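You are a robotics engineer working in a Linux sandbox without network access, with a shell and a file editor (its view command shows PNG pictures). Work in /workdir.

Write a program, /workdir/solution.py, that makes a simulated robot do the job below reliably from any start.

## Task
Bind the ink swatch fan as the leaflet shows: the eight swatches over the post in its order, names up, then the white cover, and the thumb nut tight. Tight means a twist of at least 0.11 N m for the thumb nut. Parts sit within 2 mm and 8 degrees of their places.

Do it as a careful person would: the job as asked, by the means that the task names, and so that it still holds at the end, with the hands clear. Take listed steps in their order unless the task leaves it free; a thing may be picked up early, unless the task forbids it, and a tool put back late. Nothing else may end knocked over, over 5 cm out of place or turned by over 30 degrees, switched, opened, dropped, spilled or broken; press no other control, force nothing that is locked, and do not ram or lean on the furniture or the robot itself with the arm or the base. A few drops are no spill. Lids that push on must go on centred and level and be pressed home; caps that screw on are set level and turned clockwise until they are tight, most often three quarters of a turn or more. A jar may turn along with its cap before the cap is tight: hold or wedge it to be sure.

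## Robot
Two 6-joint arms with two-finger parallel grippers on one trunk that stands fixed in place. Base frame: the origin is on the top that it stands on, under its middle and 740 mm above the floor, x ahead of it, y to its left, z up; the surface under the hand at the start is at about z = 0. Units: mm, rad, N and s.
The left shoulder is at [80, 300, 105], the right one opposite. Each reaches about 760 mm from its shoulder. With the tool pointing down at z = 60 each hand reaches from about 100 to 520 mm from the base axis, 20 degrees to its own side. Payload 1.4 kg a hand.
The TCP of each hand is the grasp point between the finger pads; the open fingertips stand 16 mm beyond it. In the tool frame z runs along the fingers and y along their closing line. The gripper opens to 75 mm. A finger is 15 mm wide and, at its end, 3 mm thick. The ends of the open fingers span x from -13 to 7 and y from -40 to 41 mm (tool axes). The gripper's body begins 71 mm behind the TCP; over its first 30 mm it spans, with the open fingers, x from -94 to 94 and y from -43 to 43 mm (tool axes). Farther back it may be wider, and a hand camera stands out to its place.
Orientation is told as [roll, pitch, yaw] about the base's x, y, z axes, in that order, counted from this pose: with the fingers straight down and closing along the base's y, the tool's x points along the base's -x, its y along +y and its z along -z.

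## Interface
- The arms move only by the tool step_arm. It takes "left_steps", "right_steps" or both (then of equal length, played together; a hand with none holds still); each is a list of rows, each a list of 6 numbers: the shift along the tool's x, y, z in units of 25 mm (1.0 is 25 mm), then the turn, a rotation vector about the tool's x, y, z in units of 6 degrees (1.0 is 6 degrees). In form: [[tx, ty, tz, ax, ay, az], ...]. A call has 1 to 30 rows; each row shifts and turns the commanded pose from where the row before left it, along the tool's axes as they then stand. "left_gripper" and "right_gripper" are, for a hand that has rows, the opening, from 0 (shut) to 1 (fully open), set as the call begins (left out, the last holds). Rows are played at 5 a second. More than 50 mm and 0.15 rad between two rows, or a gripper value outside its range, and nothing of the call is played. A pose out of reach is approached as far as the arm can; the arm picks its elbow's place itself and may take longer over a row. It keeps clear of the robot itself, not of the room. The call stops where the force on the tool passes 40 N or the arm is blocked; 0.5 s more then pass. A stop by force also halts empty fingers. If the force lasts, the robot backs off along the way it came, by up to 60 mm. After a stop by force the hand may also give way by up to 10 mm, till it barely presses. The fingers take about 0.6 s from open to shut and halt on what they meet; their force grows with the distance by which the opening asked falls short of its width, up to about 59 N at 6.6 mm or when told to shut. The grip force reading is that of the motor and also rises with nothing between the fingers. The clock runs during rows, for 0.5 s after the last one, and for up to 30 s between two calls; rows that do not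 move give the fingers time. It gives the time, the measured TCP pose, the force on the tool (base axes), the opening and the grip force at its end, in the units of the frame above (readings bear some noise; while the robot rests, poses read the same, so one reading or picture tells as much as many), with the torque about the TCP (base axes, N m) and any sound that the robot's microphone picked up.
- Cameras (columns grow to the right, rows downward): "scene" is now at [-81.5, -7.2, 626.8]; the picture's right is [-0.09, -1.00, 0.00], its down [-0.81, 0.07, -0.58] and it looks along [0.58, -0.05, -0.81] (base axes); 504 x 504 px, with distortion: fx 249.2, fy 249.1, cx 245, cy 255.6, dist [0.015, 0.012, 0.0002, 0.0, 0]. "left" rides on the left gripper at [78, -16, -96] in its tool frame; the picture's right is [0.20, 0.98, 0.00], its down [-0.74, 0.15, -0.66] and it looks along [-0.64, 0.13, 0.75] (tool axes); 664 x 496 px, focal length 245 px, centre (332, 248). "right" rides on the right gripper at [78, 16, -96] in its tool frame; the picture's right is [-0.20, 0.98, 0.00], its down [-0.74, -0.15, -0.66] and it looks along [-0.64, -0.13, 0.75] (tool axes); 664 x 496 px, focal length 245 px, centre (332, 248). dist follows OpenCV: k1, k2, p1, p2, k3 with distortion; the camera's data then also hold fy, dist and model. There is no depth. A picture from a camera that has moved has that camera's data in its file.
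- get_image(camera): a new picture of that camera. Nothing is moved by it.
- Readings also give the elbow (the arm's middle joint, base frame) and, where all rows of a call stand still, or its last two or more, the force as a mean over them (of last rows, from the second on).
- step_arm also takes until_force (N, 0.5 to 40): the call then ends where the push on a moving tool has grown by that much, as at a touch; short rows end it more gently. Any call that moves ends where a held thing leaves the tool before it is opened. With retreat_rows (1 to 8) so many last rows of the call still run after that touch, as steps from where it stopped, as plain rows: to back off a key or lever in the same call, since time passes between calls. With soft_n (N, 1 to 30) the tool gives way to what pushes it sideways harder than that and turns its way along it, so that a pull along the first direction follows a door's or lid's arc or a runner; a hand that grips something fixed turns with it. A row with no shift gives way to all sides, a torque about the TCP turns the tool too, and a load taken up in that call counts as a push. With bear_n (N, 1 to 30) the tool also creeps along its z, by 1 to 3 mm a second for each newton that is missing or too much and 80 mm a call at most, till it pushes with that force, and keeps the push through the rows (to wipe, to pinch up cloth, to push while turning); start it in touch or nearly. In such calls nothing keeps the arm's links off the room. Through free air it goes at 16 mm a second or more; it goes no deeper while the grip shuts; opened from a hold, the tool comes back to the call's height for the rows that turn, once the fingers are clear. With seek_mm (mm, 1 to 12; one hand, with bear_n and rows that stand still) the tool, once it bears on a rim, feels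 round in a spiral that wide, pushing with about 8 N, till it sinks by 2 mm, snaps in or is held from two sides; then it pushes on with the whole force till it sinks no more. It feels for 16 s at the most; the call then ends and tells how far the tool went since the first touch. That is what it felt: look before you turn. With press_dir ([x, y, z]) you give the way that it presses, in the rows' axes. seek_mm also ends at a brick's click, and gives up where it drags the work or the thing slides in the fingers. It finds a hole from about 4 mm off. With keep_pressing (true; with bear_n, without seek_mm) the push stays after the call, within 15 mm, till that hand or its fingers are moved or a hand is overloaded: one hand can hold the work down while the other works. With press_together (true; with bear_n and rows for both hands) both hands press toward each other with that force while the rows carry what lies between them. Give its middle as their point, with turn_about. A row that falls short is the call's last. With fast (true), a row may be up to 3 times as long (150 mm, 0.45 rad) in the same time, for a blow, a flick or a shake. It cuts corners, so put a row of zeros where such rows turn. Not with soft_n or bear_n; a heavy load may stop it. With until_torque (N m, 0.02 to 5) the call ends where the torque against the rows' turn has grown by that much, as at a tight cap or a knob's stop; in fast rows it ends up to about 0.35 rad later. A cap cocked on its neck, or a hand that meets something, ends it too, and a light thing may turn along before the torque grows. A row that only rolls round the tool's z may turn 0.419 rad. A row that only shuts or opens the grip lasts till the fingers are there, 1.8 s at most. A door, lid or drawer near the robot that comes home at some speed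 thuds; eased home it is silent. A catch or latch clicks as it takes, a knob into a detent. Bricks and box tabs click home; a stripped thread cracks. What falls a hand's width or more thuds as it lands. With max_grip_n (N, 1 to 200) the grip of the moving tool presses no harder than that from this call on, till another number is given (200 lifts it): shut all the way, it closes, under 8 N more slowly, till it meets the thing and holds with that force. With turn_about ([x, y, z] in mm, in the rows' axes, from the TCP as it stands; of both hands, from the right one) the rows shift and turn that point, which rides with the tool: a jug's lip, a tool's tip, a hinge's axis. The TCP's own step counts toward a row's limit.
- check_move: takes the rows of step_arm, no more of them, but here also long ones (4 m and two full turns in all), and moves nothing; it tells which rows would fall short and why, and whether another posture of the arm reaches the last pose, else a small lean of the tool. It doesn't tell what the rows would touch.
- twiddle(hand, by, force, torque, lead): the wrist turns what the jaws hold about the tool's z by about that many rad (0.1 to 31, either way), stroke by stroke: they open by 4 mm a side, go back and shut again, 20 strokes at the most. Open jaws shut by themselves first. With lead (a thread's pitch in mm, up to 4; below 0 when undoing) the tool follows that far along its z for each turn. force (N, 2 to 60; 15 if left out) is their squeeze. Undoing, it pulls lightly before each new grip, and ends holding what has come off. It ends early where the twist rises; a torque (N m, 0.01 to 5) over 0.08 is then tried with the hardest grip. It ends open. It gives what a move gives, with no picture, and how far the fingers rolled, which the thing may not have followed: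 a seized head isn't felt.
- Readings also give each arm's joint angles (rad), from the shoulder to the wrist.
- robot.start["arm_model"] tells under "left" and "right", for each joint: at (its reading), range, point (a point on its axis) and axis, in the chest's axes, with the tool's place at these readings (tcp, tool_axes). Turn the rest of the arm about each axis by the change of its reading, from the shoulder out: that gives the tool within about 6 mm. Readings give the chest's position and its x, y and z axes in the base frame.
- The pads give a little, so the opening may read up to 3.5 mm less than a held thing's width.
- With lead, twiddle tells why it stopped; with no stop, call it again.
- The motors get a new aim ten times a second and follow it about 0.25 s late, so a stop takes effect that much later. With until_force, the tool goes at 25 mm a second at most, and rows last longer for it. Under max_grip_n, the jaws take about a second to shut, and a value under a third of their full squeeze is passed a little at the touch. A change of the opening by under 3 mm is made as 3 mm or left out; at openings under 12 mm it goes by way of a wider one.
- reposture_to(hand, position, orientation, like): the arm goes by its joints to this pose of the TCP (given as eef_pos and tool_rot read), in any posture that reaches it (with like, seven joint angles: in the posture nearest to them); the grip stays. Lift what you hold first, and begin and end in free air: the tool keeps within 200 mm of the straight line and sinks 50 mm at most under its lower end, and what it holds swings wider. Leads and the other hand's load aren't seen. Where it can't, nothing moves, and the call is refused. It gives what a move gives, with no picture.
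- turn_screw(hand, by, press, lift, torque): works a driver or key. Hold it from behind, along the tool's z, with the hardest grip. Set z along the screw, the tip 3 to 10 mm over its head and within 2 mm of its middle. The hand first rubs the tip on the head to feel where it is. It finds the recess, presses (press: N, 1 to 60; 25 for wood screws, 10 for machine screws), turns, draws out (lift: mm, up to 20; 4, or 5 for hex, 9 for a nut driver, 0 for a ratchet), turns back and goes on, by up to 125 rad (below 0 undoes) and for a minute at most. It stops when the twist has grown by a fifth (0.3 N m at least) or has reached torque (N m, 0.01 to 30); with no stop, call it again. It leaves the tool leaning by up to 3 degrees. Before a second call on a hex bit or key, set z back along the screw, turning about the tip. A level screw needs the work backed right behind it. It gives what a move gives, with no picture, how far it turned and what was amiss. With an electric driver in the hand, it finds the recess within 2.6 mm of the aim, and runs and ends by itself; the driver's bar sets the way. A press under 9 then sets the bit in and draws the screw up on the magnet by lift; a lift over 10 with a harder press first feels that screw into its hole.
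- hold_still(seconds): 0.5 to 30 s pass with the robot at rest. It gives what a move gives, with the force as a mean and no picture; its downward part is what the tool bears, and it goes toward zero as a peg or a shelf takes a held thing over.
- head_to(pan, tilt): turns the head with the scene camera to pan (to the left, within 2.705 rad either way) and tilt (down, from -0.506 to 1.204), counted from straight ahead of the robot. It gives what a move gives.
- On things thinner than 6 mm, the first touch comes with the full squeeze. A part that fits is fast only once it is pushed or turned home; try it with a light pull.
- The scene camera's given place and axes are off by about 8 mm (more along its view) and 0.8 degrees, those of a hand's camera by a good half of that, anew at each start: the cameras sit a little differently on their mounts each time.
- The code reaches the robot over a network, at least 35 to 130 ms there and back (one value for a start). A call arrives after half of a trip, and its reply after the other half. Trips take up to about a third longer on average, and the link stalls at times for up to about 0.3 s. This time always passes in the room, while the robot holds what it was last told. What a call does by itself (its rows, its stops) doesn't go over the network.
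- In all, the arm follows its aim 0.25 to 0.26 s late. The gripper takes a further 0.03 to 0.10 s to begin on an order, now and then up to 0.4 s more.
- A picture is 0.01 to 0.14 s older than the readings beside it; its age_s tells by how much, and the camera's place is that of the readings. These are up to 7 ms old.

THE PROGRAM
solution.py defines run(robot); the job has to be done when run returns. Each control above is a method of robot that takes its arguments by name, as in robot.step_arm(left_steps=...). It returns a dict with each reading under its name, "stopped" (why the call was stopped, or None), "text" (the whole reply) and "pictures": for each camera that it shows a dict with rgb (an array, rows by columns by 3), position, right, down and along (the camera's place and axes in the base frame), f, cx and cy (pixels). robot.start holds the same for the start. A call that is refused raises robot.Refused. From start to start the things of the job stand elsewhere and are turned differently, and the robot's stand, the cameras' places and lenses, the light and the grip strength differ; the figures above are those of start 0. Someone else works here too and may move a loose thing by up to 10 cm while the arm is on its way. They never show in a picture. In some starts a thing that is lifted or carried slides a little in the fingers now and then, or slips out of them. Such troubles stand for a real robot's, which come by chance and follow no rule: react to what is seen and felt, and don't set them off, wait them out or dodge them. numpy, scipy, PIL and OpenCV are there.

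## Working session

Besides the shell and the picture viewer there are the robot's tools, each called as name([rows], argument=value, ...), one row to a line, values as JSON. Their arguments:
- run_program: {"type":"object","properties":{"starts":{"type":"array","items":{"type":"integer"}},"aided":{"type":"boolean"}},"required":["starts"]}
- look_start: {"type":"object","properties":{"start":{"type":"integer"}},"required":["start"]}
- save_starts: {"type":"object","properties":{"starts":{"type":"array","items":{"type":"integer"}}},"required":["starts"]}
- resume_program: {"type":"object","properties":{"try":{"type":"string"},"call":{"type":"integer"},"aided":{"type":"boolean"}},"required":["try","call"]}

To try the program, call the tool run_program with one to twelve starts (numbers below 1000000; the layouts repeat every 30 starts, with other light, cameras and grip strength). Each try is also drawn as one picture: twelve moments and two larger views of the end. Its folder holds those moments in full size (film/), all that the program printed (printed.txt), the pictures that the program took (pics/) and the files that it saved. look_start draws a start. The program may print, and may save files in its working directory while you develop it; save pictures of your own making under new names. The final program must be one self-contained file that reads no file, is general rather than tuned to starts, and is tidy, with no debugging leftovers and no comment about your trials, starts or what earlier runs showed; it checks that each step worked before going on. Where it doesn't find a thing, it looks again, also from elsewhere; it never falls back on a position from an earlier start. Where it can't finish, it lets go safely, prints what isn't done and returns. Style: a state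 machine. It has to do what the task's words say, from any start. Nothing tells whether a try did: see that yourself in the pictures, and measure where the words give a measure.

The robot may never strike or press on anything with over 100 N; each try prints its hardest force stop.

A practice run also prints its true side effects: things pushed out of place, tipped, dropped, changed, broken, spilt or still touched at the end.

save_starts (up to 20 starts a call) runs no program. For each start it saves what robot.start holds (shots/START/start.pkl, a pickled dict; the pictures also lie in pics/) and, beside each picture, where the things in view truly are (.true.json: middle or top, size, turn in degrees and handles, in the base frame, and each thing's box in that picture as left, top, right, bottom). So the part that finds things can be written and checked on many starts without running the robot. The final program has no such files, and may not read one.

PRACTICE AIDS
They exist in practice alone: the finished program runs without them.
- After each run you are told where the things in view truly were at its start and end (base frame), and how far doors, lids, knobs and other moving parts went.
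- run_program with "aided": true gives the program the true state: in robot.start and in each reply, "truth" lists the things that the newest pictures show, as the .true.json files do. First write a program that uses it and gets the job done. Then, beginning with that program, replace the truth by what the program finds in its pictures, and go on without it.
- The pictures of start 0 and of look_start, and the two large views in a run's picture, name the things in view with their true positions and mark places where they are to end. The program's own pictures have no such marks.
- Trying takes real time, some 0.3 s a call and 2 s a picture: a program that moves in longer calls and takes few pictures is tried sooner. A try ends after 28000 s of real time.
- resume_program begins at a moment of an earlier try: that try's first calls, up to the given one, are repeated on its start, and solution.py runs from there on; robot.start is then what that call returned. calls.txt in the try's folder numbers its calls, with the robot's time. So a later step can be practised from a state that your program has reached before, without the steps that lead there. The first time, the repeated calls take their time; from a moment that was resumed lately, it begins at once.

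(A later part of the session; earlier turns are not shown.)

run_program(starts=[182,183,184,186,187,189,190,193,198,199,200,201])

```text
start 182: the program ran to its end; ended at 825 s after 440 calls; force stops 0; side effects: none; picture: runs/046_start182/film.png
truly, at the start (base frame, mm): red swatch middle [252.0, 135.0, 20.0], turned 0.0 degrees; orange swatch middle [388.0, 135.0, 20.0], turned -180.0 degrees; yellow swatch middle [388.0, -185.0, 20.0], turned 0.0 degrees; green swatch middle [252.0, 275.0, 20.0], turned 0.0 degrees; blue swatch middle [252.0, -115.0, 20.0], turned -180.0 degrees; purple swatch middle [388.0, 275.0, 20.0], turned -180.0 degrees; brown swatch middle [388.0, -115.0, 20.0], turned 0.0 degrees; grey swatch middle [252.0, 205.0, 20.0], turned -180.0 degrees; fan front cover middle [388.0, 205.0, 21.0], turned 0.0 degrees; thumb nut middle [413.0, -233.0, 17.0], turned 114.0 degrees; fan back cover middle [320.0, 10.0, 32.0], turned -90.0 degrees; beige project board middle [320.0, 10.0, 23.0], turned -90.0 degrees; leaflet middle [580.0, 10.0, 133.0], turned -90.0 degrees; green t-shirt middle [521.0, 698.0, 34.0], its own corners (two of the hem, then the upper outer ends) [[489.0, 687.0, 13.0], [515.0, 680.0, 5.0], [579.0, 612.0, 5.0], [494.0, 798.0, 6.0]], the middle of its top edge [565.0, 715.0, 6.0], 21% lying open; shirt basket middle [520.0, 700.0, 43.0], turned -90.0 degrees
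truly, at the end (base frame, mm): orange swatch middle [320.0, 10.0, 23.0], turned -90.0 degrees; green swatch middle [320.0, 11.0, 27.0], turned -91.0 degrees; blue swatch middle [320.0, 11.0, 29.0], turned -90.0 degrees; purple swatch middle [320.0, 11.0, 31.0], turned -90.0 degrees; brown swatch middle [320.0, 11.0, 33.0], turned -90.0 degrees; grey swatch middle [320.0, 11.0, 35.0], turned -90.0 degrees; fan front cover middle [320.0, 11.0, 37.0], turned -90.0 degrees; thumb nut middle [320.0, 55.0, 45.0], turned -101.0 degrees; folded red t-shirt middle [95.0, 705.0, 31.0], turned -89.0 degrees; folded red t-shirt middle [105.0, 709.0, 10.0], turned -91.0 degrees; green t-shirt middle [521.0, 698.0, 34.0], its own corners (two of the hem, then the upper outer ends) [[489.0, 687.0, 13.0], [515.0, 680.0, 5.0], [579.0, 612.0, 5.0], [494.0, 798.0, 6.0]], the middle of its top edge [565.0, 715.0, 6.0], 21% lying open; shirt basket middle [520.0, 700.0, 43.0], turned -90.0 degrees
The fan is bound and its nut is tight.

start 183: the program ran to its end; ended at 800 s after 434 calls; force stops 0; side effects: none; picture: runs/046_start183/film.png
truly, at the start (base frame, mm): red swatch middle [252.0, 185.0, 20.0], turned 0.0 degrees; orange swatch middle [388.0, 185.0, 20.0], turned -180.0 degrees; yellow swatch middle [388.0, -135.0, 20.0], turned 0.0 degrees; green swatch middle [252.0, 325.0, 20.0], turned 0.0 degrees; blue swatch middle [252.0, -65.0, 20.0], turned -180.0 degrees; purple swatch middle [388.0, 325.0, 20.0], turned -180.0 degrees; brown swatch middle [388.0, -65.0, 20.0], turned 0.0 degrees; grey swatch middle [252.0, 255.0, 20.0], turned -180.0 degrees; fan front cover middle [388.0, 255.0, 21.0], turned 0.0 degrees; thumb nut middle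 [338.0, -221.0, 17.0], turned 64.0 degrees; fan back cover middle [320.0, 60.0, 32.0], turned -90.0 degrees; beige project board middle [320.0, 60.0, 23.0], turned -90.0 degrees; leaflet middle [581.0, 75.0, 133.0], turned -89.0 degrees
truly, at the end (base frame, mm): blue swatch middle [320.0, 60.0, 29.0], turned -91.0 degrees; grey swatch middle [320.0, 60.0, 35.0], turned -91.0 degrees; fan front cover middle [320.0, 61.0, 37.0], turned -91.0 degrees; thumb nut middle [320.0, 105.0, 45.0], turned -112.0 degrees; fan back cover middle [320.0, 60.0, 32.0], turned -90.0 degrees; folded red t-shirt middle [95.0, 755.0, 31.0], turned -89.0 degrees; beige project board middle [320.0, 60.0, 23.0], turned -90.0 degrees; folded red t-shirt middle [105.0, 759.0, 10.0], turned -91.0 degrees; green t-shirt middle [521.0, 748.0, 34.0], its own corners (two of the hem, then the upper outer ends) [[489.0, 737.0, 13.0], [515.0, 730.0, 5.0], [579.0, 662.0, 5.0], [494.0, 848.0, 6.0]], the middle of its top edge [565.0, 765.0, 6.0], 21% lying open; shirt basket middle [520.0, 750.0, 43.0], turned -90.0 degrees
The fan is bound and its nut is tight.

start 184: the program ran to its end; ended at 814 s after 445 calls; force stops 0; side effects: none; picture: runs/046_start184/film.png
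truly, at the start (base frame, mm): red swatch middle [252.0, 135.0, 20.0], turned 0.0 degrees; orange swatch middle [388.0, 135.0, 20.0], turned -180.0 degrees; yellow swatch middle [388.0, -185.0, 20.0], turned 0.0 degrees; green swatch middle [252.0, 275.0, 20.0], turned 0.0 degrees; blue swatch middle [252.0, -115.0, 20.0], turned -180.0 degrees; purple swatch middle [388.0, 275.0, 20.0], turned -180.0 degrees; brown swatch middle [388.0, -115.0, 20.0], turned 0.0 degrees; grey swatch middle [252.0, 205.0, 20.0], turned -180.0 degrees; fan front cover middle [388.0, 205.0, 21.0], turned 0.0 degrees; thumb nut middle [278.0, -284.0, 17.0], turned 54.0 degrees; fan back cover middle [320.0, 10.0, 32.0], turned -90.0 degrees; beige project board middle [320.0, 10.0, 23.0], turned -90.0 degrees; leaflet middle [583.0, -7.0, 133.0], turned -91.0 degrees; green t-shirt middle [521.0, 698.0, 34.0], its own corners (two of the hem, then the upper outer ends) [[489.0, 687.0, 13.0], [515.0, 680.0, 5.0], [579.0, 612.0, 5.0], [494.0, 798.0, 6.0]], the middle of its top edge [565.0, 715.0, 6.0], 21% lying open; shirt basket middle [520.0, 700.0, 43.0], turned -90.0 degrees
truly, at the end (base frame, mm): red swatch middle [320.0, 10.0, 21.0], turned -91.0 degrees; orange swatch middle [320.0, 10.0, 23.0], turned -90.0 degrees; green swatch middle [320.0, 10.0, 27.0], turned -90.0 degrees; brown swatch middle [319.0, 11.0, 33.0], turned -90.0 degrees; grey swatch middle [319.0, 11.0, 35.0], turned -90.0 degrees; fan front cover middle [319.0, 10.0, 37.0], turned -90.0 degrees; thumb nut middle [320.0, 55.0, 45.0], turned -144.0 degrees; folded red t-shirt middle [95.0, 705.0, 31.0], turned -89.0 degrees; folded red t-shirt middle [105.0, 709.0, 10.0], turned -91.0 degrees; green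 t-shirt middle [521.0, 698.0, 34.0], its own corners (two of the hem, then the upper outer ends) [[489.0, 687.0, 13.0], [515.0, 680.0, 5.0], [579.0, 612.0, 5.0], [494.0, 798.0, 6.0]], the middle of its top edge [565.0, 715.0, 6.0], 21% lying open; shirt basket middle [520.0, 700.0, 43.0], turned -90.0 degrees
The fan is bound and its nut is tight.

start 186: the program ran to its end; ended at 818 s after 445 calls; force stops 0; side effects: none; picture: runs/046_start186/film.png
truly, at the start (base frame, mm): red swatch middle [302.0, 135.0, 20.0], turned 0.0 degrees; orange swatch middle [438.0, 135.0, 20.0], turned -180.0 degrees; yellow swatch middle [438.0, -185.0, 20.0], turned 0.0 degrees; green swatch middle [302.0, 275.0, 20.0], turned 0.0 degrees; blue swatch middle [302.0, -115.0, 20.0], turned -180.0 degrees; purple swatch middle [438.0, 275.0, 20.0], turned -180.0 degrees; brown swatch middle [438.0, -115.0, 20.0], turned 0.0 degrees; grey swatch middle [302.0, 205.0, 20.0], turned -180.0 degrees; fan front cover middle [438.0, 205.0, 21.0], turned 0.0 degrees; thumb nut middle [301.0, -27.0, 17.0], turned 52.0 degrees; fan back cover middle [370.0, 10.0, 32.0], turned -90.0 degrees; beige project board middle [370.0, 10.0, 23.0], turned -90.0 degrees; leaflet middle [633.0, 37.0, 133.0], turned -90.0 degrees; green t-shirt middle [571.0, 698.0, 34.0], its own corners (two of the hem, then the upper outer ends) [[539.0, 687.0, 13.0], [565.0, 680.0, 5.0], [629.0, 612.0, 5.0], [544.0, 798.0, 6.0]], the middle of its top edge [615.0, 715.0, 6.0], 21% lying open
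truly, at the end (base frame, mm): orange swatch middle [370.0, 10.0, 23.0], turned -90.0 degrees; green swatch middle [370.0, 10.0, 27.0], turned -90.0 degrees; brown swatch middle [370.0, 11.0, 33.0], turned -91.0 degrees; fan front cover middle [369.0, 11.0, 37.0], turned -91.0 degrees; thumb nut middle [370.0, 55.0, 45.0], turned -14.0 degrees; folded red t-shirt middle [145.0, 705.0, 31.0], turned -89.0 degrees; folded red t-shirt middle [155.0, 709.0, 10.0], turned -91.0 degrees; green t-shirt middle [571.0, 698.0, 34.0], its own corners (two of the hem, then the upper outer ends) [[539.0, 687.0, 13.0], [565.0, 680.0, 5.0], [629.0, 612.0, 5.0], [544.0, 798.0, 6.0]], the middle of its top edge [615.0, 715.0, 6.0], 21% lying open; shirt basket middle [570.0, 700.0, 43.0], turned -90.0 degrees
pick: stopped in row 4 (left hand): the held thing left the tool; the commanded pose is now the measured one
The fan is bound and its nut is tight.

start 187: the program ran to its end; ended at 847 s after 458 calls; force stops 0; side effects: none; picture: runs/046_start187/film.png
truly, at the start (base frame, mm): red swatch middle [302.0, 185.0, 20.0], turned 0.0 degrees; orange swatch middle [438.0, 185.0, 20.0], turned -180.0 degrees; yellow swatch middle [438.0, -135.0, 20.0], turned 0.0 degrees; green swatch middle [302.0, 325.0, 20.0], turned 0.0 degrees; blue swatch middle [302.0, -65.0, 20.0], turned -180.0 degrees; purple swatch middle [438.0, 325.0, 20.0], turned -180.0 degrees; brown swatch middle [438.0, -65.0, 20.0], turned 0.0 degrees; grey swatch middle [302.0, 255.0, 20.0], turned -180.0 degrees; fan front cover middle [438.0, 255.0, 21.0], turned 0.0 degrees; thumb nut middle [288.0, -222.0, 17.0], turned -128.0 degrees; fan back cover middle [370.0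, 60.0, 32.0], turned -90.0 degrees; beige project board middle [370.0, 60.0, 23.0], turned -90.0 degrees; leaflet middle [630.0, 60.0, 133.0], turned -90.0 degrees
truly, at the end (base frame, mm): red swatch middle [369.0, 60.0, 21.0], turned -90.0 degrees; yellow swatch middle [370.0, 60.0, 25.0], turned -90.0 degrees; blue swatch middle [370.0, 60.0, 29.0], turned -90.0 degrees; brown swatch middle [369.0, 60.0, 33.0], turned -90.0 degrees; grey swatch middle [369.0, 60.0, 35.0], turned -90.0 degrees; fan front cover middle [370.0, 60.0, 37.0], turned -90.0 degrees; thumb nut middle [370.0, 105.0, 45.0], turned 39.0 degrees; folded red t-shirt middle [145.0, 755.0, 31.0], turned -89.0 degrees; folded red t-shirt middle [155.0, 759.0, 10.0], turned -91.0 degrees; beige project board middle [370.0, 60.0, 23.0], turned -90.0 degrees
The fan is bound and its nut is tight.

start 189: the program ran to its end; ended at 815 s after 448 calls; force stops 0; side effects: none; picture: runs/046_start189/film.png
truly, at the start (base frame, mm): red swatch middle [252.0, 85.0, 20.0], turned 0.0 degrees; orange swatch middle [388.0, 85.0, 20.0], turned -180.0 degrees; yellow swatch middle [388.0, -235.0, 20.0], turned 0.0 degrees; green swatch middle [252.0, 225.0, 20.0], turned 0.0 degrees; blue swatch middle [252.0, -165.0, 20.0], turned -180.0 degrees; purple swatch middle [388.0, 225.0, 20.0], turned -180.0 degrees; brown swatch middle [388.0, -165.0, 20.0], turned 0.0 degrees; grey swatch middle [252.0, 155.0, 20.0], turned -180.0 degrees; fan front cover middle [388.0, 155.0, 21.0], turned 0.0 degrees; thumb nut middle [255.0, -83.0, 17.0], turned 175.0 degrees; fan back cover middle [320.0, -40.0, 32.0], turned -90.0 degrees; beige project board middle [320.0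, -40.0, 23.0], turned -90.0 degrees; leaflet middle [585.0, -38.0, 133.0], turned -91.0 degrees; green t-shirt middle [521.0, 648.0, 34.0], its own corners (two of the hem, then the upper outer ends) [[489.0, 637.0, 13.0], [515.0, 630.0, 5.0], [579.0, 562.0, 5.0], [494.0, 748.0, 6.0]], the middle of its top edge [565.0, 665.0, 6.0], 21% lying open; shirt basket middle [520.0, 650.0, 43.0], turned -90.0 degrees
truly, at the end (base frame, mm): red swatch middle [320.0, -40.0, 21.0], turned -90.0 degrees; orange swatch middle [320.0, -39.0, 23.0], turned -91.0 degrees; yellow swatch middle [320.0, -40.0, 25.0], turned -91.0 degrees; blue swatch middle [320.0, -39.0, 29.0], turned -90.0 degrees; brown swatch middle [320.0, -39.0, 33.0], turned -90.0 degrees; fan front cover middle [320.0, -39.0, 37.0], turned -91.0 degrees; thumb nut middle [320.0, 5.0, 45.0], turned 62.0 degrees; folded red t-shirt middle [95.0, 655.0, 31.0], turned -89.0 degrees; folded red t-shirt middle [105.0, 659.0, 10.0], turned -91.0 degrees; green t-shirt middle [521.0, 648.0, 34.0], its own corners (two of the hem, then the upper outer ends) [[489.0, 637.0, 13.0], [515.0, 630.0, 5.0], [579.0, 562.0, 5.0], [494.0, 748.0, 6.0]], the middle of its top edge [565.0, 665.0, 6.0], 21% lying open; shirt basket middle [520.0, 650.0, 43.0], turned -90.0 degrees; fan back cover middle [320.0, -40.0, 32.0], turned -90.0 degrees
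The fan is bound and its nut is tight.

start 190: the program ran to its end; ended at 819 s after 445 calls; force stops 0; side effects: none; picture: runs/046_start190/film.png
truly, at the start (base frame, mm): red swatch middle [202.0, 85.0, 20.0], turned 0.0 degrees; orange swatch middle [338.0, 85.0, 20.0], turned -180.0 degrees; yellow swatch middle [338.0, -235.0, 20.0], turned 0.0 degrees; green swatch middle [202.0, 225.0, 20.0], turned 0.0 degrees; blue swatch middle [202.0, -165.0, 20.0], turned -180.0 degrees; purple swatch middle [338.0, 225.0, 20.0], turned -180.0 degrees; brown swatch middle [338.0, -165.0, 20.0], turned 0.0 degrees; grey swatch middle [202.0, 155.0, 20.0], turned -180.0 degrees; fan front cover middle [338.0, 155.0, 21.0], turned 0.0 degrees; thumb nut middle [287.0, -308.0, 17.0], turned -53.0 degrees; leaflet middle [536.0, -27.0, 133.0], turned -91.0 degrees; fan back cover middle [270.0, -40.0, 32.0], turned -90.0 degrees; beige project board middle [270.0, -40.0, 23.0], turned -90.0 degrees; green t-shirt middle [471.0, 648.0, 34.0], its own corners (two of the hem, then the upper outer ends) [[439.0, 637.0, 13.0], [465.0, 630.0, 5.0], [529.0, 562.0, 5.0], [444.0, 748.0, 6.0]], the middle of its top edge [515.0, 665.0, 6.0], 21% lying open; shirt basket middle [470.0, 650.0, 43.0], turned -90.0 degrees
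truly, at the end (base frame, mm): red swatch middle [270.0, -39.0, 21.0], turned -91.0 degrees; orange swatch middle [270.0, -40.0, 23.0], turned -91.0 degrees; yellow swatch middle [270.0, -40.0, 25.0], turned -91.0 degrees; green swatch middle [270.0, -40.0, 27.0], turned -91.0 degrees; blue swatch middle [270.0, -40.0, 29.0], turned -91.0 degrees; purple swatch middle [270.0, -40.0, 31.0], turned -91.0 degrees; brown swatch middle [270.0, -40.0, 33.0], turned -91.0 degrees; grey swatch middle [270.0, -40.0, 35.0], turned -91.0 degrees; fan front cover middle [270.0, -40.0, 37.0], turned -91.0 degrees; thumb nut middle [270.0, 5.0, 45.0], turned -46.0 degrees; green t-shirt middle [471.0, 648.0, 34.0], its own corners (two of the hem, then the upper outer ends) [[439.0, 637.0, 13.0], [465.0, 630.0, 5.0], [529.0, 562.0, 5.0], [444.0, 748.0, 6.0]], the middle of its top edge [515.0, 665.0, 6.0], 21% lying open; shirt basket middle [470.0, 650.0, 43.0], turned -90.0 degrees; folded red t-shirt middle [45.0, 655.0, 31.0], turned -89.0 degrees; folded red t-shirt middle [55.0, 659.0, 10.0], turned -91.0 degrees; fan back cover middle [270.0, -40.0, 32.0], turned -90.0 degrees; beige project board middle [270.0, -40.0, 23.0], turned -90.0 degrees
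The fan is bound and its nut is tight.

start 193: the program ran to its end; ended at 890 s after 466 calls; force stops 0; side effects: none; picture: runs/046_start193/film.png
truly, at the start (base frame, mm): red swatch middle [252.0, 85.0, 20.0], turned 0.0 degrees; orange swatch middle [388.0, 85.0, 20.0], turned -180.0 degrees; yellow swatch middle [388.0, -235.0, 20.0], turned 0.0 degrees; green swatch middle [252.0, 225.0, 20.0], turned 0.0 degrees; blue swatch middle [252.0, -165.0, 20.0], turned -180.0 degrees; purple swatch middle [388.0, 225.0, 20.0], turned -180.0 degrees; brown swatch middle [388.0, -165.0, 20.0], turned 0.0 degrees; grey swatch middle [252.0, 155.0, 20.0], turned -180.0 degrees; fan front cover middle [388.0, 155.0, 21.0], turned 0.0 degrees; thumb nut middle [410.0, -298.0, 17.0], turned -100.0 degrees; leaflet middle [578.0, -77.0, 133.0], turned -91.0 degrees; fan back cover middle [320.0, -40.0, 32.0], turned -90.0 degrees; beige project board middle [320.0, -40.0, 23.0], turned -90.0 degrees; green t-shirt middle [521.0, 648.0, 34.0], its own corners (two of the hem, then the upper outer ends) [[489.0, 637.0, 13.0], [515.0, 630.0, 5.0], [579.0, 562.0, 5.0], [494.0, 748.0, 6.0]], the middle of its top edge [565.0, 665.0, 6.0], 21% lying open; shirt basket middle [520.0, 650.0, 43.0], turned -90.0 degrees
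truly, at the end (base frame, mm): red swatch middle [320.0, -40.0, 21.0], turned -90.0 degrees; orange swatch middle [320.0, -40.0, 23.0], turned -91.0 degrees; yellow swatch middle [320.0, -40.0, 25.0], turned -91.0 degrees; green swatch middle [320.0, -39.0, 27.0], turned -91.0 degrees; blue swatch middle [320.0, -39.0, 29.0], turned -91.0 degrees; purple swatch middle [320.0, -40.0, 31.0], turned -91.0 degrees; brown swatch middle [320.0, -40.0, 33.0], turned -91.0 degrees; grey swatch middle [319.0, -39.0, 35.0], turned -91.0 degrees; fan front cover middle [319.0, -39.0, 37.0], turned -91.0 degrees; thumb nut middle [320.0, 5.0, 45.0], turned 57.0 degrees; folded red t-shirt middle [95.0, 655.0, 31.0], turned -89.0 degrees; folded red t-shirt middle [105.0, 659.0, 10.0], turned -91.0 degrees; green t-shirt middle [521.0, 648.0, 34.0], its own corners (two of the hem, then the upper outer ends) [[489.0, 637.0, 13.0], [515.0, 630.0, 5.0], [579.0, 562.0, 5.0], [494.0, 748.0, 6.0]], the middle of its top edge [565.0, 665.0, 6.0], 21% lying open; shirt basket middle [520.0, 650.0, 43.0], turned -90.0 degrees; fan back cover middle [320.0, -40.0, 32.0], turned -90.0 degrees
The fan is bound and its nut is tight.

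start 198: the program ran to its end; ended at 934 s after 477 calls; force stops 0; side effects: none; picture: runs/046_start198/film.png
truly, at the start (base frame, mm): red swatch middle [302.0, 85.0, 20.0], turned 0.0 degrees; orange swatch middle [438.0, 85.0, 20.0], turned -180.0 degrees; yellow swatch middle [438.0, -235.0, 20.0], turned 0.0 degrees; green swatch middle [302.0, 225.0, 20.0], turned 0.0 degrees; blue swatch middle [302.0, -165.0, 20.0], turned -180.0 degrees; purple swatch middle [438.0, 225.0, 20.0], turned -180.0 degrees; brown swatch middle [438.0, -165.0, 20.0], turned 0.0 degrees; grey swatch middle [302.0, 155.0, 20.0], turned -180.0 degrees; fan front cover middle [438.0, 155.0, 21.0], turned 0.0 degrees; thumb nut middle [493.0, -286.0, 17.0], turned 135.0 degrees; fan back cover middle [370.0, -40.0, 32.0], turned -90.0 degrees; beige project board middle [370.0, -40.0, 23.0], turned -90.0 degrees; leaflet middle [625.0, -55.0, 133.0], turned -89.0 degrees; green t-shirt middle [571.0, 648.0, 34.0], its own corners (two of the hem, then the upper outer ends) [[539.0, 637.0, 13.0], [565.0, 630.0, 5.0], [629.0, 562.0, 5.0], [544.0, 748.0, 6.0]], the middle of its top edge [615.0, 665.0, 6.0], 21% lying open; shirt basket middle [570.0, 650.0, 43.0], turned -90.0 degrees; folded red t-shirt middle [145.0, 655.0, 31.0], turned -89.0 degrees
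truly, at the end (base frame, mm): orange swatch middle [370.0, -42.0, 25.0], turned -91.0 degrees; yellow swatch middle [370.0, -42.0, 27.0], turned -91.0 degrees; green swatch middle [370.0, -42.0, 29.0], turned -90.0 degrees; blue swatch middle [370.0, -42.0, 31.0], turned -91.0 degrees; fan front cover middle [370.0, -41.0, 39.0], turned -91.0 degrees; thumb nut middle [370.0, 3.0, 46.0], turned 137.0 degrees; folded red t-shirt middle [145.0, 655.0, 31.0], turned -89.0 degrees; folded red t-shirt middle [155.0, 659.0, 10.0], turned -91.0 degrees; green t-shirt middle [571.0, 648.0, 34.0], its own corners (two of the hem, then the upper outer ends) [[539.0, 637.0, 13.0], [565.0, 630.0, 5.0], [629.0, 562.0, 5.0], [544.0, 748.0, 6.0]], the middle of its top edge [615.0, 665.0, 6.0], 21% lying open; shirt basket middle [570.0, 650.0, 43.0], turned -90.0 degrees
thread: stopped in row 4 (left hand): the held thing left the tool; the commanded pose is now the measured one
The fan is bound and its nut is tight.

start 199: the program ran to its end; ended at 821 s after 432 calls; force stops 0; side effects: none; picture: runs/046_start199/film.png
truly, at the start (base frame, mm): red swatch middle [252.0, 185.0, 20.0], turned 0.0 degrees; orange swatch middle [388.0, 185.0, 20.0], turned -180.0 degrees; yellow swatch middle [388.0, -135.0, 20.0], turned 0.0 degrees; green swatch middle [252.0, 325.0, 20.0], turned 0.0 degrees; blue swatch middle [252.0, -65.0, 20.0], turned -180.0 degrees; purple swatch middle [388.0, 325.0, 20.0], turned -180.0 degrees; brown swatch middle [388.0, -65.0, 20.0], turned 0.0 degrees; grey swatch middle [252.0, 255.0, 20.0], turned -180.0 degrees; fan front cover middle [388.0, 255.0, 21.0], turned 0.0 degrees; thumb nut middle [417.0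, -218.0, 17.0], turned -58.0 degrees; fan back cover middle [320.0, 60.0, 32.0], turned -90.0 degrees; beige project board middle [320.0, 60.0, 23.0], turned -90.0 degrees; leaflet middle [580.0, 47.0, 133.0], turned -88.0 degrees
truly, at the end (base frame, mm): red swatch middle [319.0, 60.0, 21.0], turned -90.0 degrees; green swatch middle [319.0, 60.0, 27.0], turned -90.0 degrees; purple swatch middle [319.0, 60.0, 31.0], turned -90.0 degrees; fan front cover middle [319.0, 60.0, 37.0], turned -90.0 degrees; thumb nut middle [320.0, 105.0, 45.0], turned 99.0 degrees; folded red t-shirt middle [95.0, 755.0, 31.0], turned -89.0 degrees; folded red t-shirt middle [105.0, 759.0, 10.0], turned -91.0 degrees; beige project board middle [320.0, 60.0, 23.0], turned -90.0 degrees; green t-shirt middle [521.0, 748.0, 34.0], its own corners (two of the hem, then the upper outer ends) [[489.0, 737.0, 13.0], [515.0, 730.0, 5.0], [579.0, 662.0, 5.0], [494.0, 848.0, 6.0]], the middle of its top edge [565.0, 765.0, 6.0], 21% lying open; shirt basket middle [520.0, 750.0, 43.0], turned -90.0 degrees
The fan is bound and its nut is tight.

start 200: the program ran to its end; ended at 838 s after 459 calls; force stops 0; side effects: none; picture: runs/046_start200/film.png
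truly, at the start (base frame, mm): red swatch middle [302.0, 185.0, 20.0], turned 0.0 degrees; orange swatch middle [438.0, 185.0, 20.0], turned -180.0 degrees; yellow swatch middle [438.0, -135.0, 20.0], turned 0.0 degrees; green swatch middle [302.0, 325.0, 20.0], turned 0.0 degrees; blue swatch middle [302.0, -65.0, 20.0], turned -180.0 degrees; purple swatch middle [438.0, 325.0, 20.0], turned -180.0 degrees; brown swatch middle [438.0, -65.0, 20.0], turned 0.0 degrees; grey swatch middle [302.0, 255.0, 20.0], turned -180.0 degrees; fan front cover middle [438.0, 255.0, 21.0], turned 0.0 degrees; thumb nut middle [400.0, -225.0, 17.0], turned -92.0 degrees; fan back cover middle [370.0, 60.0, 32.0], turned -90.0 degrees; beige project board middle [370.0, 60.0, 23.0], turned -90.0 degrees; leaflet middle [630.0, 60.0, 133.0], turned -90.0 degrees
truly, at the end (base frame, mm): yellow swatch middle [370.0, 61.0, 25.0], turned -91.0 degrees; blue swatch middle [370.0, 61.0, 29.0], turned -91.0 degrees; brown swatch middle [370.0, 61.0, 33.0], turned -91.0 degrees; fan front cover middle [369.0, 61.0, 37.0], turned -91.0 degrees; thumb nut middle [370.0, 105.0, 45.0], turned 62.0 degrees; folded red t-shirt middle [145.0, 755.0, 31.0], turned -89.0 degrees; folded red t-shirt middle [155.0, 759.0, 10.0], turned -91.0 degrees; fan back cover middle [370.0, 60.0, 32.0], turned -90.0 degrees; beige project board middle [370.0, 60.0, 23.0], turned -90.0 degrees
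thread: stopped in row 5 (left hand): the held thing left the tool; the commanded pose is now the measured one
The fan is bound and its nut is tight.

start 201: the program ran to its end; ended at 818 s after 436 calls; force stops 0; side effects: none; picture: runs/046_start201/film.png
truly, at the start (base frame, mm): red swatch middle [252.0, 35.0, 20.0], turned 0.0 degrees; orange swatch middle [388.0, 35.0, 20.0], turned -180.0 degrees; yellow swatch middle [388.0, -285.0, 20.0], turned 0.0 degrees; green swatch middle [252.0, 175.0, 20.0], turned 0.0 degrees; blue swatch middle [252.0, -215.0, 20.0], turned -180.0 degrees; purple swatch middle [388.0, 175.0, 20.0], turned -180.0 degrees; brown swatch middle [388.0, -215.0, 20.0], turned 0.0 degrees; grey swatch middle [252.0, 105.0, 20.0], turned -180.0 degrees; fan front cover middle [388.0, 105.0, 21.0], turned 0.0 degrees; thumb nut middle [262.0, -322.0, 17.0], turned -142.0 degrees; fan back cover middle [320.0, -90.0, 32.0], turned -90.0 degrees; beige project board middle [320.0, -90.0, 23.0], turned -90.0 degrees; leaflet middle [587.0, -46.0, 133.0], turned -89.0 degrees; green t-shirt middle [521.0, 598.0, 34.0], its own corners (two of the hem, then the upper outer ends) [[489.0, 587.0, 13.0], [515.0, 580.0, 5.0], [579.0, 512.0, 5.0], [494.0, 698.0, 6.0]], the middle of its top edge [565.0, 615.0, 6.0], 21% lying open; shirt basket middle [520.0, 600.0, 43.0], turned -90.0 degrees; folded red t-shirt middle [95.0, 605.0, 31.0], turned -89.0 degrees
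truly, at the end (base frame, mm): red swatch middle [319.0, -91.0, 21.0], turned -91.0 degrees; yellow swatch middle [320.0, -91.0, 25.0], turned -91.0 degrees; green swatch middle [320.0, -91.0, 27.0], turned -91.0 degrees; blue swatch middle [320.0, -91.0, 29.0], turned -91.0 degrees; purple swatch middle [320.0, -91.0, 31.0], turned -91.0 degrees; brown swatch middle [319.0, -91.0, 33.0], turned -91.0 degrees; grey swatch middle [320.0, -91.0, 35.0], turned -90.0 degrees; fan front cover middle [319.0, -91.0, 37.0], turned -90.0 degrees; thumb nut middle [320.0, -45.0, 45.0], turned -151.0 degrees; folded red t-shirt middle [95.0, 605.0, 31.0], turned -89.0 degrees; folded red t-shirt middle [105.0, 609.0, 10.0], turned -91.0 degrees; green t-shirt middle [521.0, 598.0, 34.0], its own corners (two of the hem, then the upper outer ends) [[489.0, 587.0, 13.0], [515.0, 580.0, 5.0], [579.0, 512.0, 5.0], [494.0, 698.0, 6.0]], the middle of its top edge [565.0, 615.0, 6.0], 21% lying open; shirt basket middle [520.0, 600.0, 43.0], turned -90.0 degrees; fan back cover middle [320.0, -90.0, 32.0], turned -90.0 degrees; beige project board middle [320.0, -90.0, 23.0], turned -90.0 degrees
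The fan is bound and its nut is tight.
```

View /workdir/runs/046_start198/film.png

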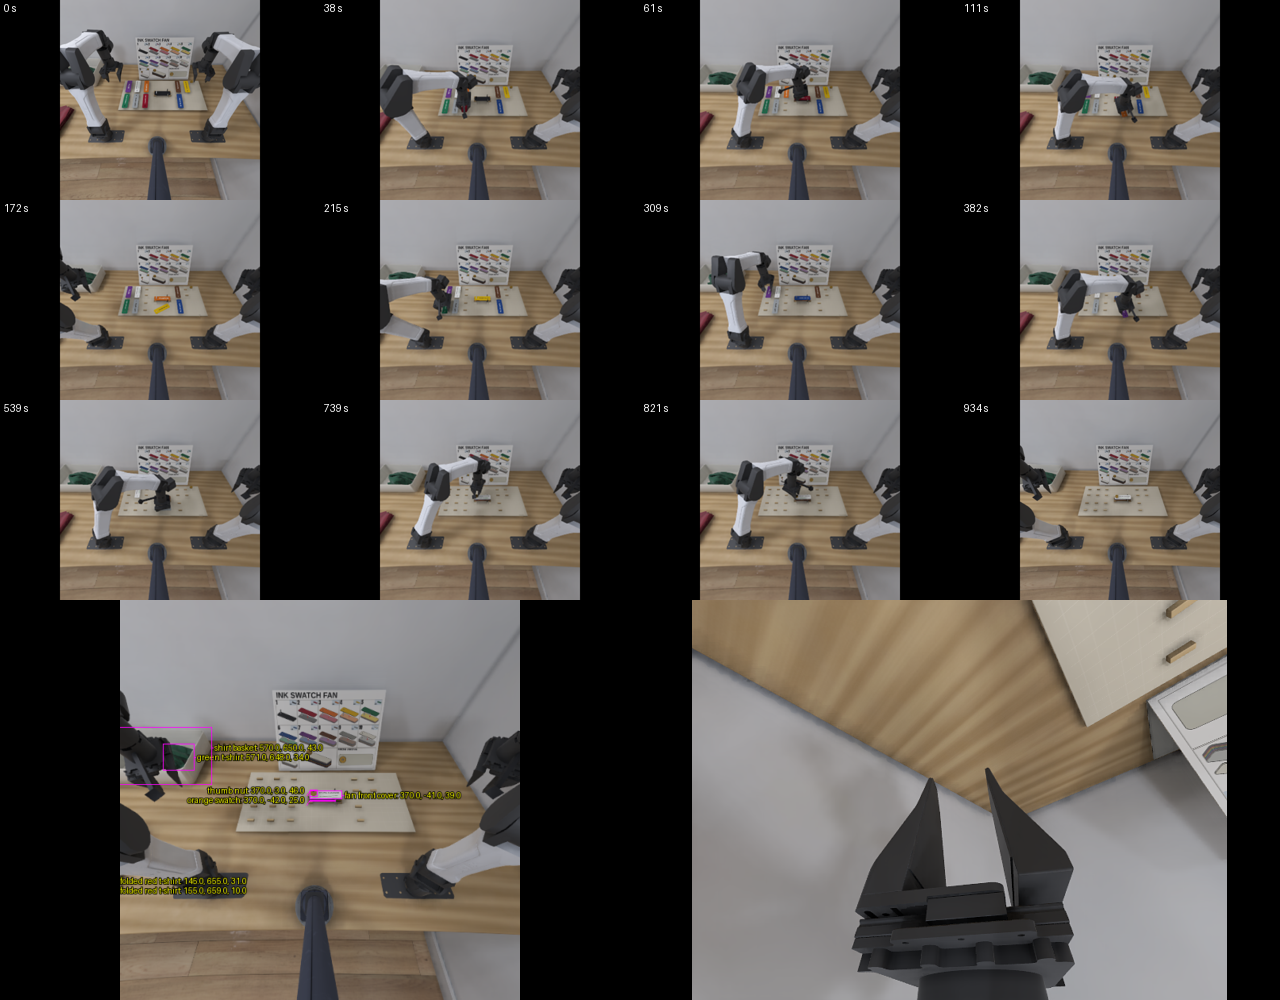

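```bash
cd /workdir && cp -r src dev/src_046 && ls runs/046_start198 runs/046_start198/film && ls runs/046_start198/pics | grep png | tail -60 | tr '\n' ' ' && cat runs/046_start198/printed.txt && sed -n 1,75p src/a_geometry.py && cat dev/x45.py dev/tile.py
```

```text
runs/046_start198:
calls.txt
film
film.png
pics
printed.txt
solution.py

runs/046_start198/film:
00_0s.png
01_38s.png
02_61s.png
03_111s.png
04_172s.png
05_215s.png
06_309s.png
07_382s.png
08_539s.png
09_739s.png
10_821s.png
11_934s.png
249_left.png 252_left.png 255_right.png 258_right.png 262_right.png 264_right.png 268_right.png 272_left.png 274_left.png 278_left.png 280_left.png 284_left.png 286_left.png 290_left.png 294_right.png 296_right.png 300_right.png 304_right.png 308_right.png 311_left.png 313_left.png 315_left.png 320_left.png 322_left.png 325_left.png 327_left.png 330_left.png 332_left.png 334_left.png 339_left.png 341_left.png 344_left.png 346_left.png 349_left.png 353_right.png 355_right.png 357_right.png 361_right.png 363_right.png 367_right.png 371_left.png 374_left.png 376_left.png 380_left.png 382_left.png 386_left.png 390_left.png 395_left.png 403_left.png 414_left.png 424_left.png 435_left.png 445_left.png 456_left.png 467_left.png 477_left.png 488_left.png 498_left.png 519_left.png 527_left.png thread: stopped in row 4 (left hand): the held thing left the tool; the commanded pose is now the measured one
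The fan is bound and its nut is tight.
"""Bind the ink swatch fan: eight swatches over the post, the white cover, the thumb nut.

The scene camera maps the board. The hand cameras fit the outlines of the known parts, which
gives the places of the parts and teaches each arm how far its motor readings are off. A part
is held beside its hole and let down over the post; one that can't be taken that way is first
laid out anew, and one that lies face down is turned over. The nut is turned in strokes until
the wrist feels it tight. `Job`, at the end of the file, is the state machine.
Units are mm, rad and N.
"""
import collections
import copy
import functools
import itertools

import cv2
import numpy as np
from scipy.ndimage import median_filter
from scipy.spatial.transform import Rotation

# The leaflet's order, from the back cover up.
ORDER = ("red", "orange", "yellow", "green", "blue", "purple", "brown", "grey", "cover")

# A plate's frame has its origin in the middle of its top face and its x towards the hole.
PLATE_LENGTH, PLATE_WIDTH, CORNER_RADIUS = 120.0, 38.0, 6.0
HOLE_AT, HOLE_RADIUS = 45.0, 3.4
BOARD_LENGTH, BOARD_WIDTH, BOARD_TOP = 620.0, 280.0, 10.0
REST_TOP = 19.2          # of the jig's corner blocks, and of the bars on which the plates wait
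BACK_TOP = 19.5          # of the back cover in its jig
BAR_SIZE = np.array([24.0, 8.0])
BARS = np.array([(x, side * y) for side, xs in ((1, (-125, 125, 195, 265)), (-1, (-195, -125, 125, 195, 265)))
                 for x in xs for y in (38.0, 98.0)])        # their middles, counted from the jig
POST_TOP, PIN_TOP = 48.0, 45.0
PIN_AT = (-35.0, 22.5)
NUT_RADIUS, NUT_HEIGHT, NUT_HEAD, NUT_COLLAR, NUT_BORE = 11.4, 13.0, 10.0, 8.0, 3.0
LEAFLET_GAP, LEAFLET_LEAN, LEAFLET_HEIGHT = 12.0, np.radians(26), 270.0

# Colours against the board's: log brightness, log red/green, log green/blue.
COLOURS = {
    "red": (-0.94, 1.31, -0.46), "orange": (-0.56, 0.52, 0.76), "yellow": (-0.6, 0.13, 1.58),
    "green": (-0.72, -0.89, 0.20), "blue": (-0.84, -0.48, -0.66), "purple": (-0.5, 0.46, -0.8),
    "brown": (-0.89, 0.31, 0.18), "grey": (-0.04, -0.06, -0.10), "cover": (0.22, -0.05, -0.09),
    "back": (-1.28, -0.03, -0.12), "nut": (-0.7, 0.18, 0.61), "blocks": (-0.12, 0.10, 0.22),
    "bars": (-0.12, 0.10, 0.22), "board": (0.0, 0.0, 0.0),
}
PALE = ("grey", "cover")
FACES = {**dict.fromkeys(ORDER, "name"), "cover": "title"}      # the print that belongs on top

# The gripper in the tool frame.
FULL_OPENING = 75.0
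TIP = np.array([0.0, 0.0, 16.0])        # between the fingers' ends
FINGER_RIM = np.array([(6.4, 43.4, 0), (6.9, 40.1, 16), (7, 37.5, 16), (-4.2, 37.5, 16),
                       (-13.5, 37.5, 6)])   # an open finger's outline, as its camera sees it
LEFT_CAMERA_AT = np.array([78.4, -16.3, -96.6])     # the right one is its mirror image
LEFT_CAMERA_AXES = np.array([(0.2029, 0.9792, 0), (-0.7383, 0.1531, -0.6569), (-0.6432, 0.1332, 0.754)]).T
TOOL_DOWN = np.diag([-1.0, 1.0, -1.0])
UP = np.array([0.0, 0.0, 1.0])


# ---------------------------------------------------------------- poses

def turn(rotvec):
    return Rotation.from_rotvec(rotvec).as_matrix()


def pose(position=(0, 0, 0), rotation=None):
    result = np.eye(4)
    result[:3, 3] = position
    if rotation is not None:
        result[:3, :3] = rotation
    return result


def flat_pose(x, y, z, yaw):
    return pose((x, y, z), turn(yaw * UP))

exec(open('dev/load.py').read())
r,a,b=sys.argv[1],int(sys.argv[2]),int(sys.argv[3])
calls,_=run_pictures(r)
for n in range(a,b+1):
    name,kw,rep=calls[n-1]
    if name=='step_arm':
        s='left' if 'left_steps' in kw else 'right'
        print(n,len(kw[s+'_steps']),rep[s+'_eef_pos'],rep[s+'_tool_rot'],rep[s+'_ft_force'],rep[s+'_torque'],rep[s+'_width'],rep[s+'_grasp_force'],rep['stopped'])
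import sys,cv2,numpy as np
# usage: tile.py out cols scale files...
out,cols,sc=sys.argv[1],int(sys.argv[2]),float(sys.argv[3])
ims=[]
for f in sys.argv[4:]:
    crop=None
    if '@' in f: f,c=f.split('@'); crop=[int(x) for x in c.split(',')]
    im=cv2.imread(f)
    if crop: im=im[crop[1]:crop[3],crop[0]:crop[2]]
    im=cv2.resize(im,None,fx=sc,fy=sc,interpolation=cv2.INTER_CUBIC if sc>1 else cv2.INTER_AREA)
    cv2.putText(im,f.split('/')[-1][:-4],(3,14),0,0.5,(0,0,255),1); ims.append(im)
H=max(i.shape[0] for i in ims);W=max(i.shape[1] for i in ims)
ims=[cv2.copyMakeBorder(i,0,H-i.shape[0],0,W-i.shape[1],0) for i in ims]
while len(ims)%cols: ims.append(np.zeros_like(ims[0]))
cv2.imwrite(out,np.vstack([np.hstack(ims[i:i+cols]) for i in range(0,len(ims),cols)]))
```

```bash
cd /workdir && P=runs/046_start198/pics; python3 dev/tile.py view/t.png 4 0.9 $(for n in 395 403 414 424 435 445 456 467 477 488 498 519 527; do echo $P/${n}_left.png@150,100,520,400; done) && tail -100 runs/046_start198/calls.txt | cut -c1-100 | awk 'NR%1==0' | grep -n get_image; cat dev/load.py
```

```text
1:378 733.2 s get_image
11:388 755.7 s get_image
21:398 777.3 s get_image
31:408 799.1 s get_image
41:418 821.4 s get_image
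51:428 843.6 s get_image
61:438 866.1 s get_image
71:448 888.2 s get_image
91:468 917.1 s get_image
99:476 928.8 s get_image
import pickle,json,sys,time,glob
exec(''.join(open(f).read() for f in sorted(glob.glob('/workdir/src/*.py'))))
def log(*a): pass
np.set_printoptions(suppress=True,linewidth=220,precision=2)
def short(n): return n.replace(' swatch','').replace('fan front ','').replace('thumb ','').replace('fan back cover','back')
def truth(s): return {short(t['name']):t for t in json.load(open(f'/workdir/shots/{s}/pics/000_scene.true.json'))['things']}
def start(s): return pickle.load(open(f'/workdir/shots/{s}/start.pkl','rb'))
def tw(t): return np.r_[t[:3],np.degrees(t[3:])]
def overlay(view,things,sc=2,rows=340):
    im=view.rgb*(0.6+0.4*view.clear[...,None]); im=cv2.resize(im[:rows],None,fx=sc,fy=sc,interpolation=cv2.INTER_CUBIC).clip(0,255).astype(np.uint8).copy()
    for t in things:
        for p in view.project(carry(t.frame,t.shape.points)):
            if np.abs(p).max()<2000: cv2.circle(im,tuple(((p+.5)*sc-.5).round().astype(int)),1,(0,255,255),-1)
    return im[...,::-1]
def line(v):
    d=v.debug; return f"innov {tw(d['innovation']).round(1)} n{d['tries']} {d['total']} "+' '.join(f'{n[:3]}{m.hits}/{m.count}' for n,m in d['matches'].items())+' '+' '.join(f"H{n[:3]}{h}" for n,h in d['holes'].items())
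import os
class _U(pickle.Unpickler):
    def persistent_load(s,k): return None if k=='REC' else SHAPES[k[2:]] if k.startswith('S:') else globals()[k]
def rundir(r): return sorted(glob.glob(f'/workdir/runs/{r}*'))[0]
def states(r,pat='*'): return sorted(glob.glob(rundir(r)+f'/s/*_{pat}.pkl'))
def load_state(p): return _U(open(p,'rb')).load()
_cache={}
def run_pictures(r):
    if r not in _cache:
        s,calls,fix=pickle.load(open(rundir(r)+'/log.pkl','rb'))
        calls=[('pad',{},{})]*int(open(rundir(r)+'/log.txt').readline()[1:].split()[0])+calls
        files=[f for f in sorted(glob.glob(rundir(r)+'/pics/*.png'),key=lambda f:int(os.path.basename(f).split('_')[0])) if not os.path.basename(f).startswith('000')]
        idx=[i+1 for i,c in enumerate(calls) if c[0]=='get_image']
        files=files[len(files)-len(idx):]
        _cache[r]=calls,dict(zip(idx,files))
    return _cache[r]
class Replay:
    def __init__(s,r,n): s.r,s.n=r,n
    def get_image(s,camera):
        calls,files=run_pictures(s.r); p=dict(calls[s.n-1][2]['pictures'][camera]); p['rgb']=cv2.imread(files[s.n])[...,::-1].copy()
        return {'pictures':{camera:p}}
Table.last_places=property(lambda s:s.__dict__.setdefault('_lp',{}),lambda s,v:s.__dict__.__setitem__('_lp',v)); Job.in_the_way=None; Grasp.level=False; Thing.face_down=False; Arm.shortfalls=(); Arm.adrift=False; Job.interruptions=0
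def drops():
    for f in sorted(glob.glob('/workdir/dev/cases/drops_*.pkl')): yield from pickle.load(open(f,'rb'))
```

View /workdir/view/t.png

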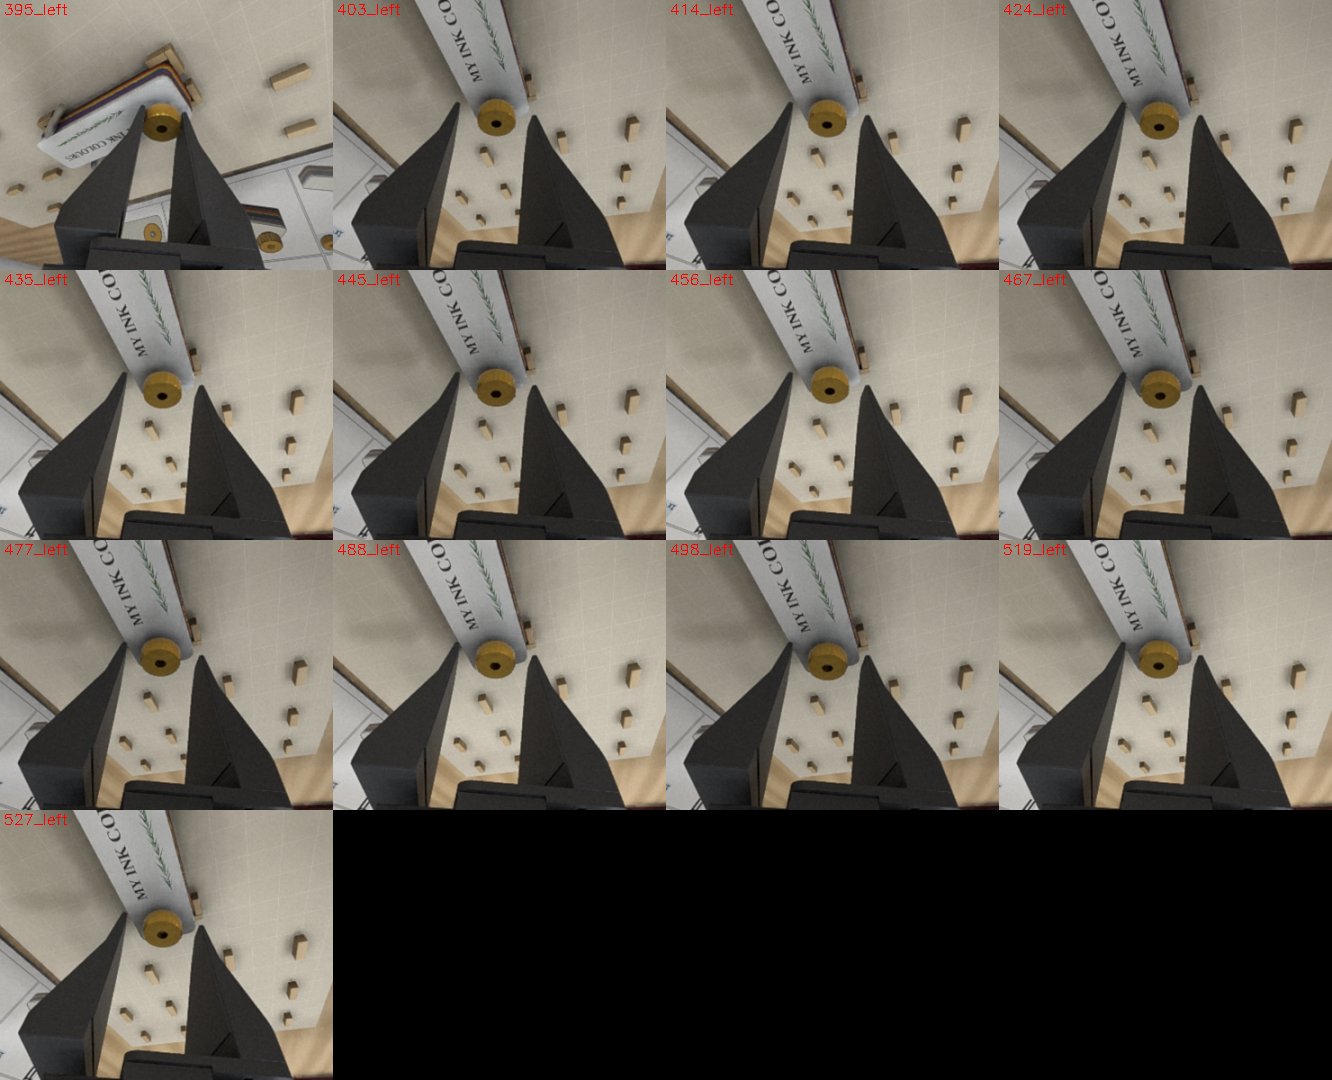

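```bash
cd /workdir && P=runs/046_start198/pics; python3 dev/tile.py view/t.png 4 1.7 $(for n in 403 456 477 488 498 519 527; do echo $P/${n}_left.png@200,0,400,280; done) $P/395_left.png@180,100,380,380; ls $P | grep png | head -20 | tr '\n' ' '; grep -n "blocks" src/b_vision.py | head; tail -32 runs/046_start198/calls.txt | cut -c1-160
```

```text
000_left.png 000_right.png 000_scene.png 004_scene.png 007_right.png 009_right.png 012_left.png 016_left.png 018_left.png 021_left.png 026_left.png 029_left.png 035_left.png 039_left.png 042_left.png 045_left.png 048_left.png 050_left.png 052_left.png 057_left.png 446 886.1 s step_arm
447 888.1 s step_arm
448 888.2 s get_image
449 890.9 s step_arm
450 891.9 s step_arm
451 893.0 s step_arm
452 894.0 s step_arm
453 895.0 s step_arm
454 896.0 s step_arm
455 897.1 s step_arm
456 898.1 s step_arm
457 899.1 s step_arm
458 900.3 s step_arm
459 901.4 s step_arm
460 902.4 s step_arm
461 903.4 s step_arm
462 904.5 s step_arm
463 905.6 s step_arm
464 906.7 s step_arm
465 908.3 s step_arm
466 915.0 s step_arm
467 917.0 s step_arm
468 917.1 s get_image
469 919.8 s step_arm
470 920.8 s step_arm
471 921.9 s step_arm
472 923.0 s step_arm
473 924.6 s step_arm
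474 926.7 s step_arm
475 928.7 s step_arm
476 928.8 s get_image
477 934.3 s step_arm
```

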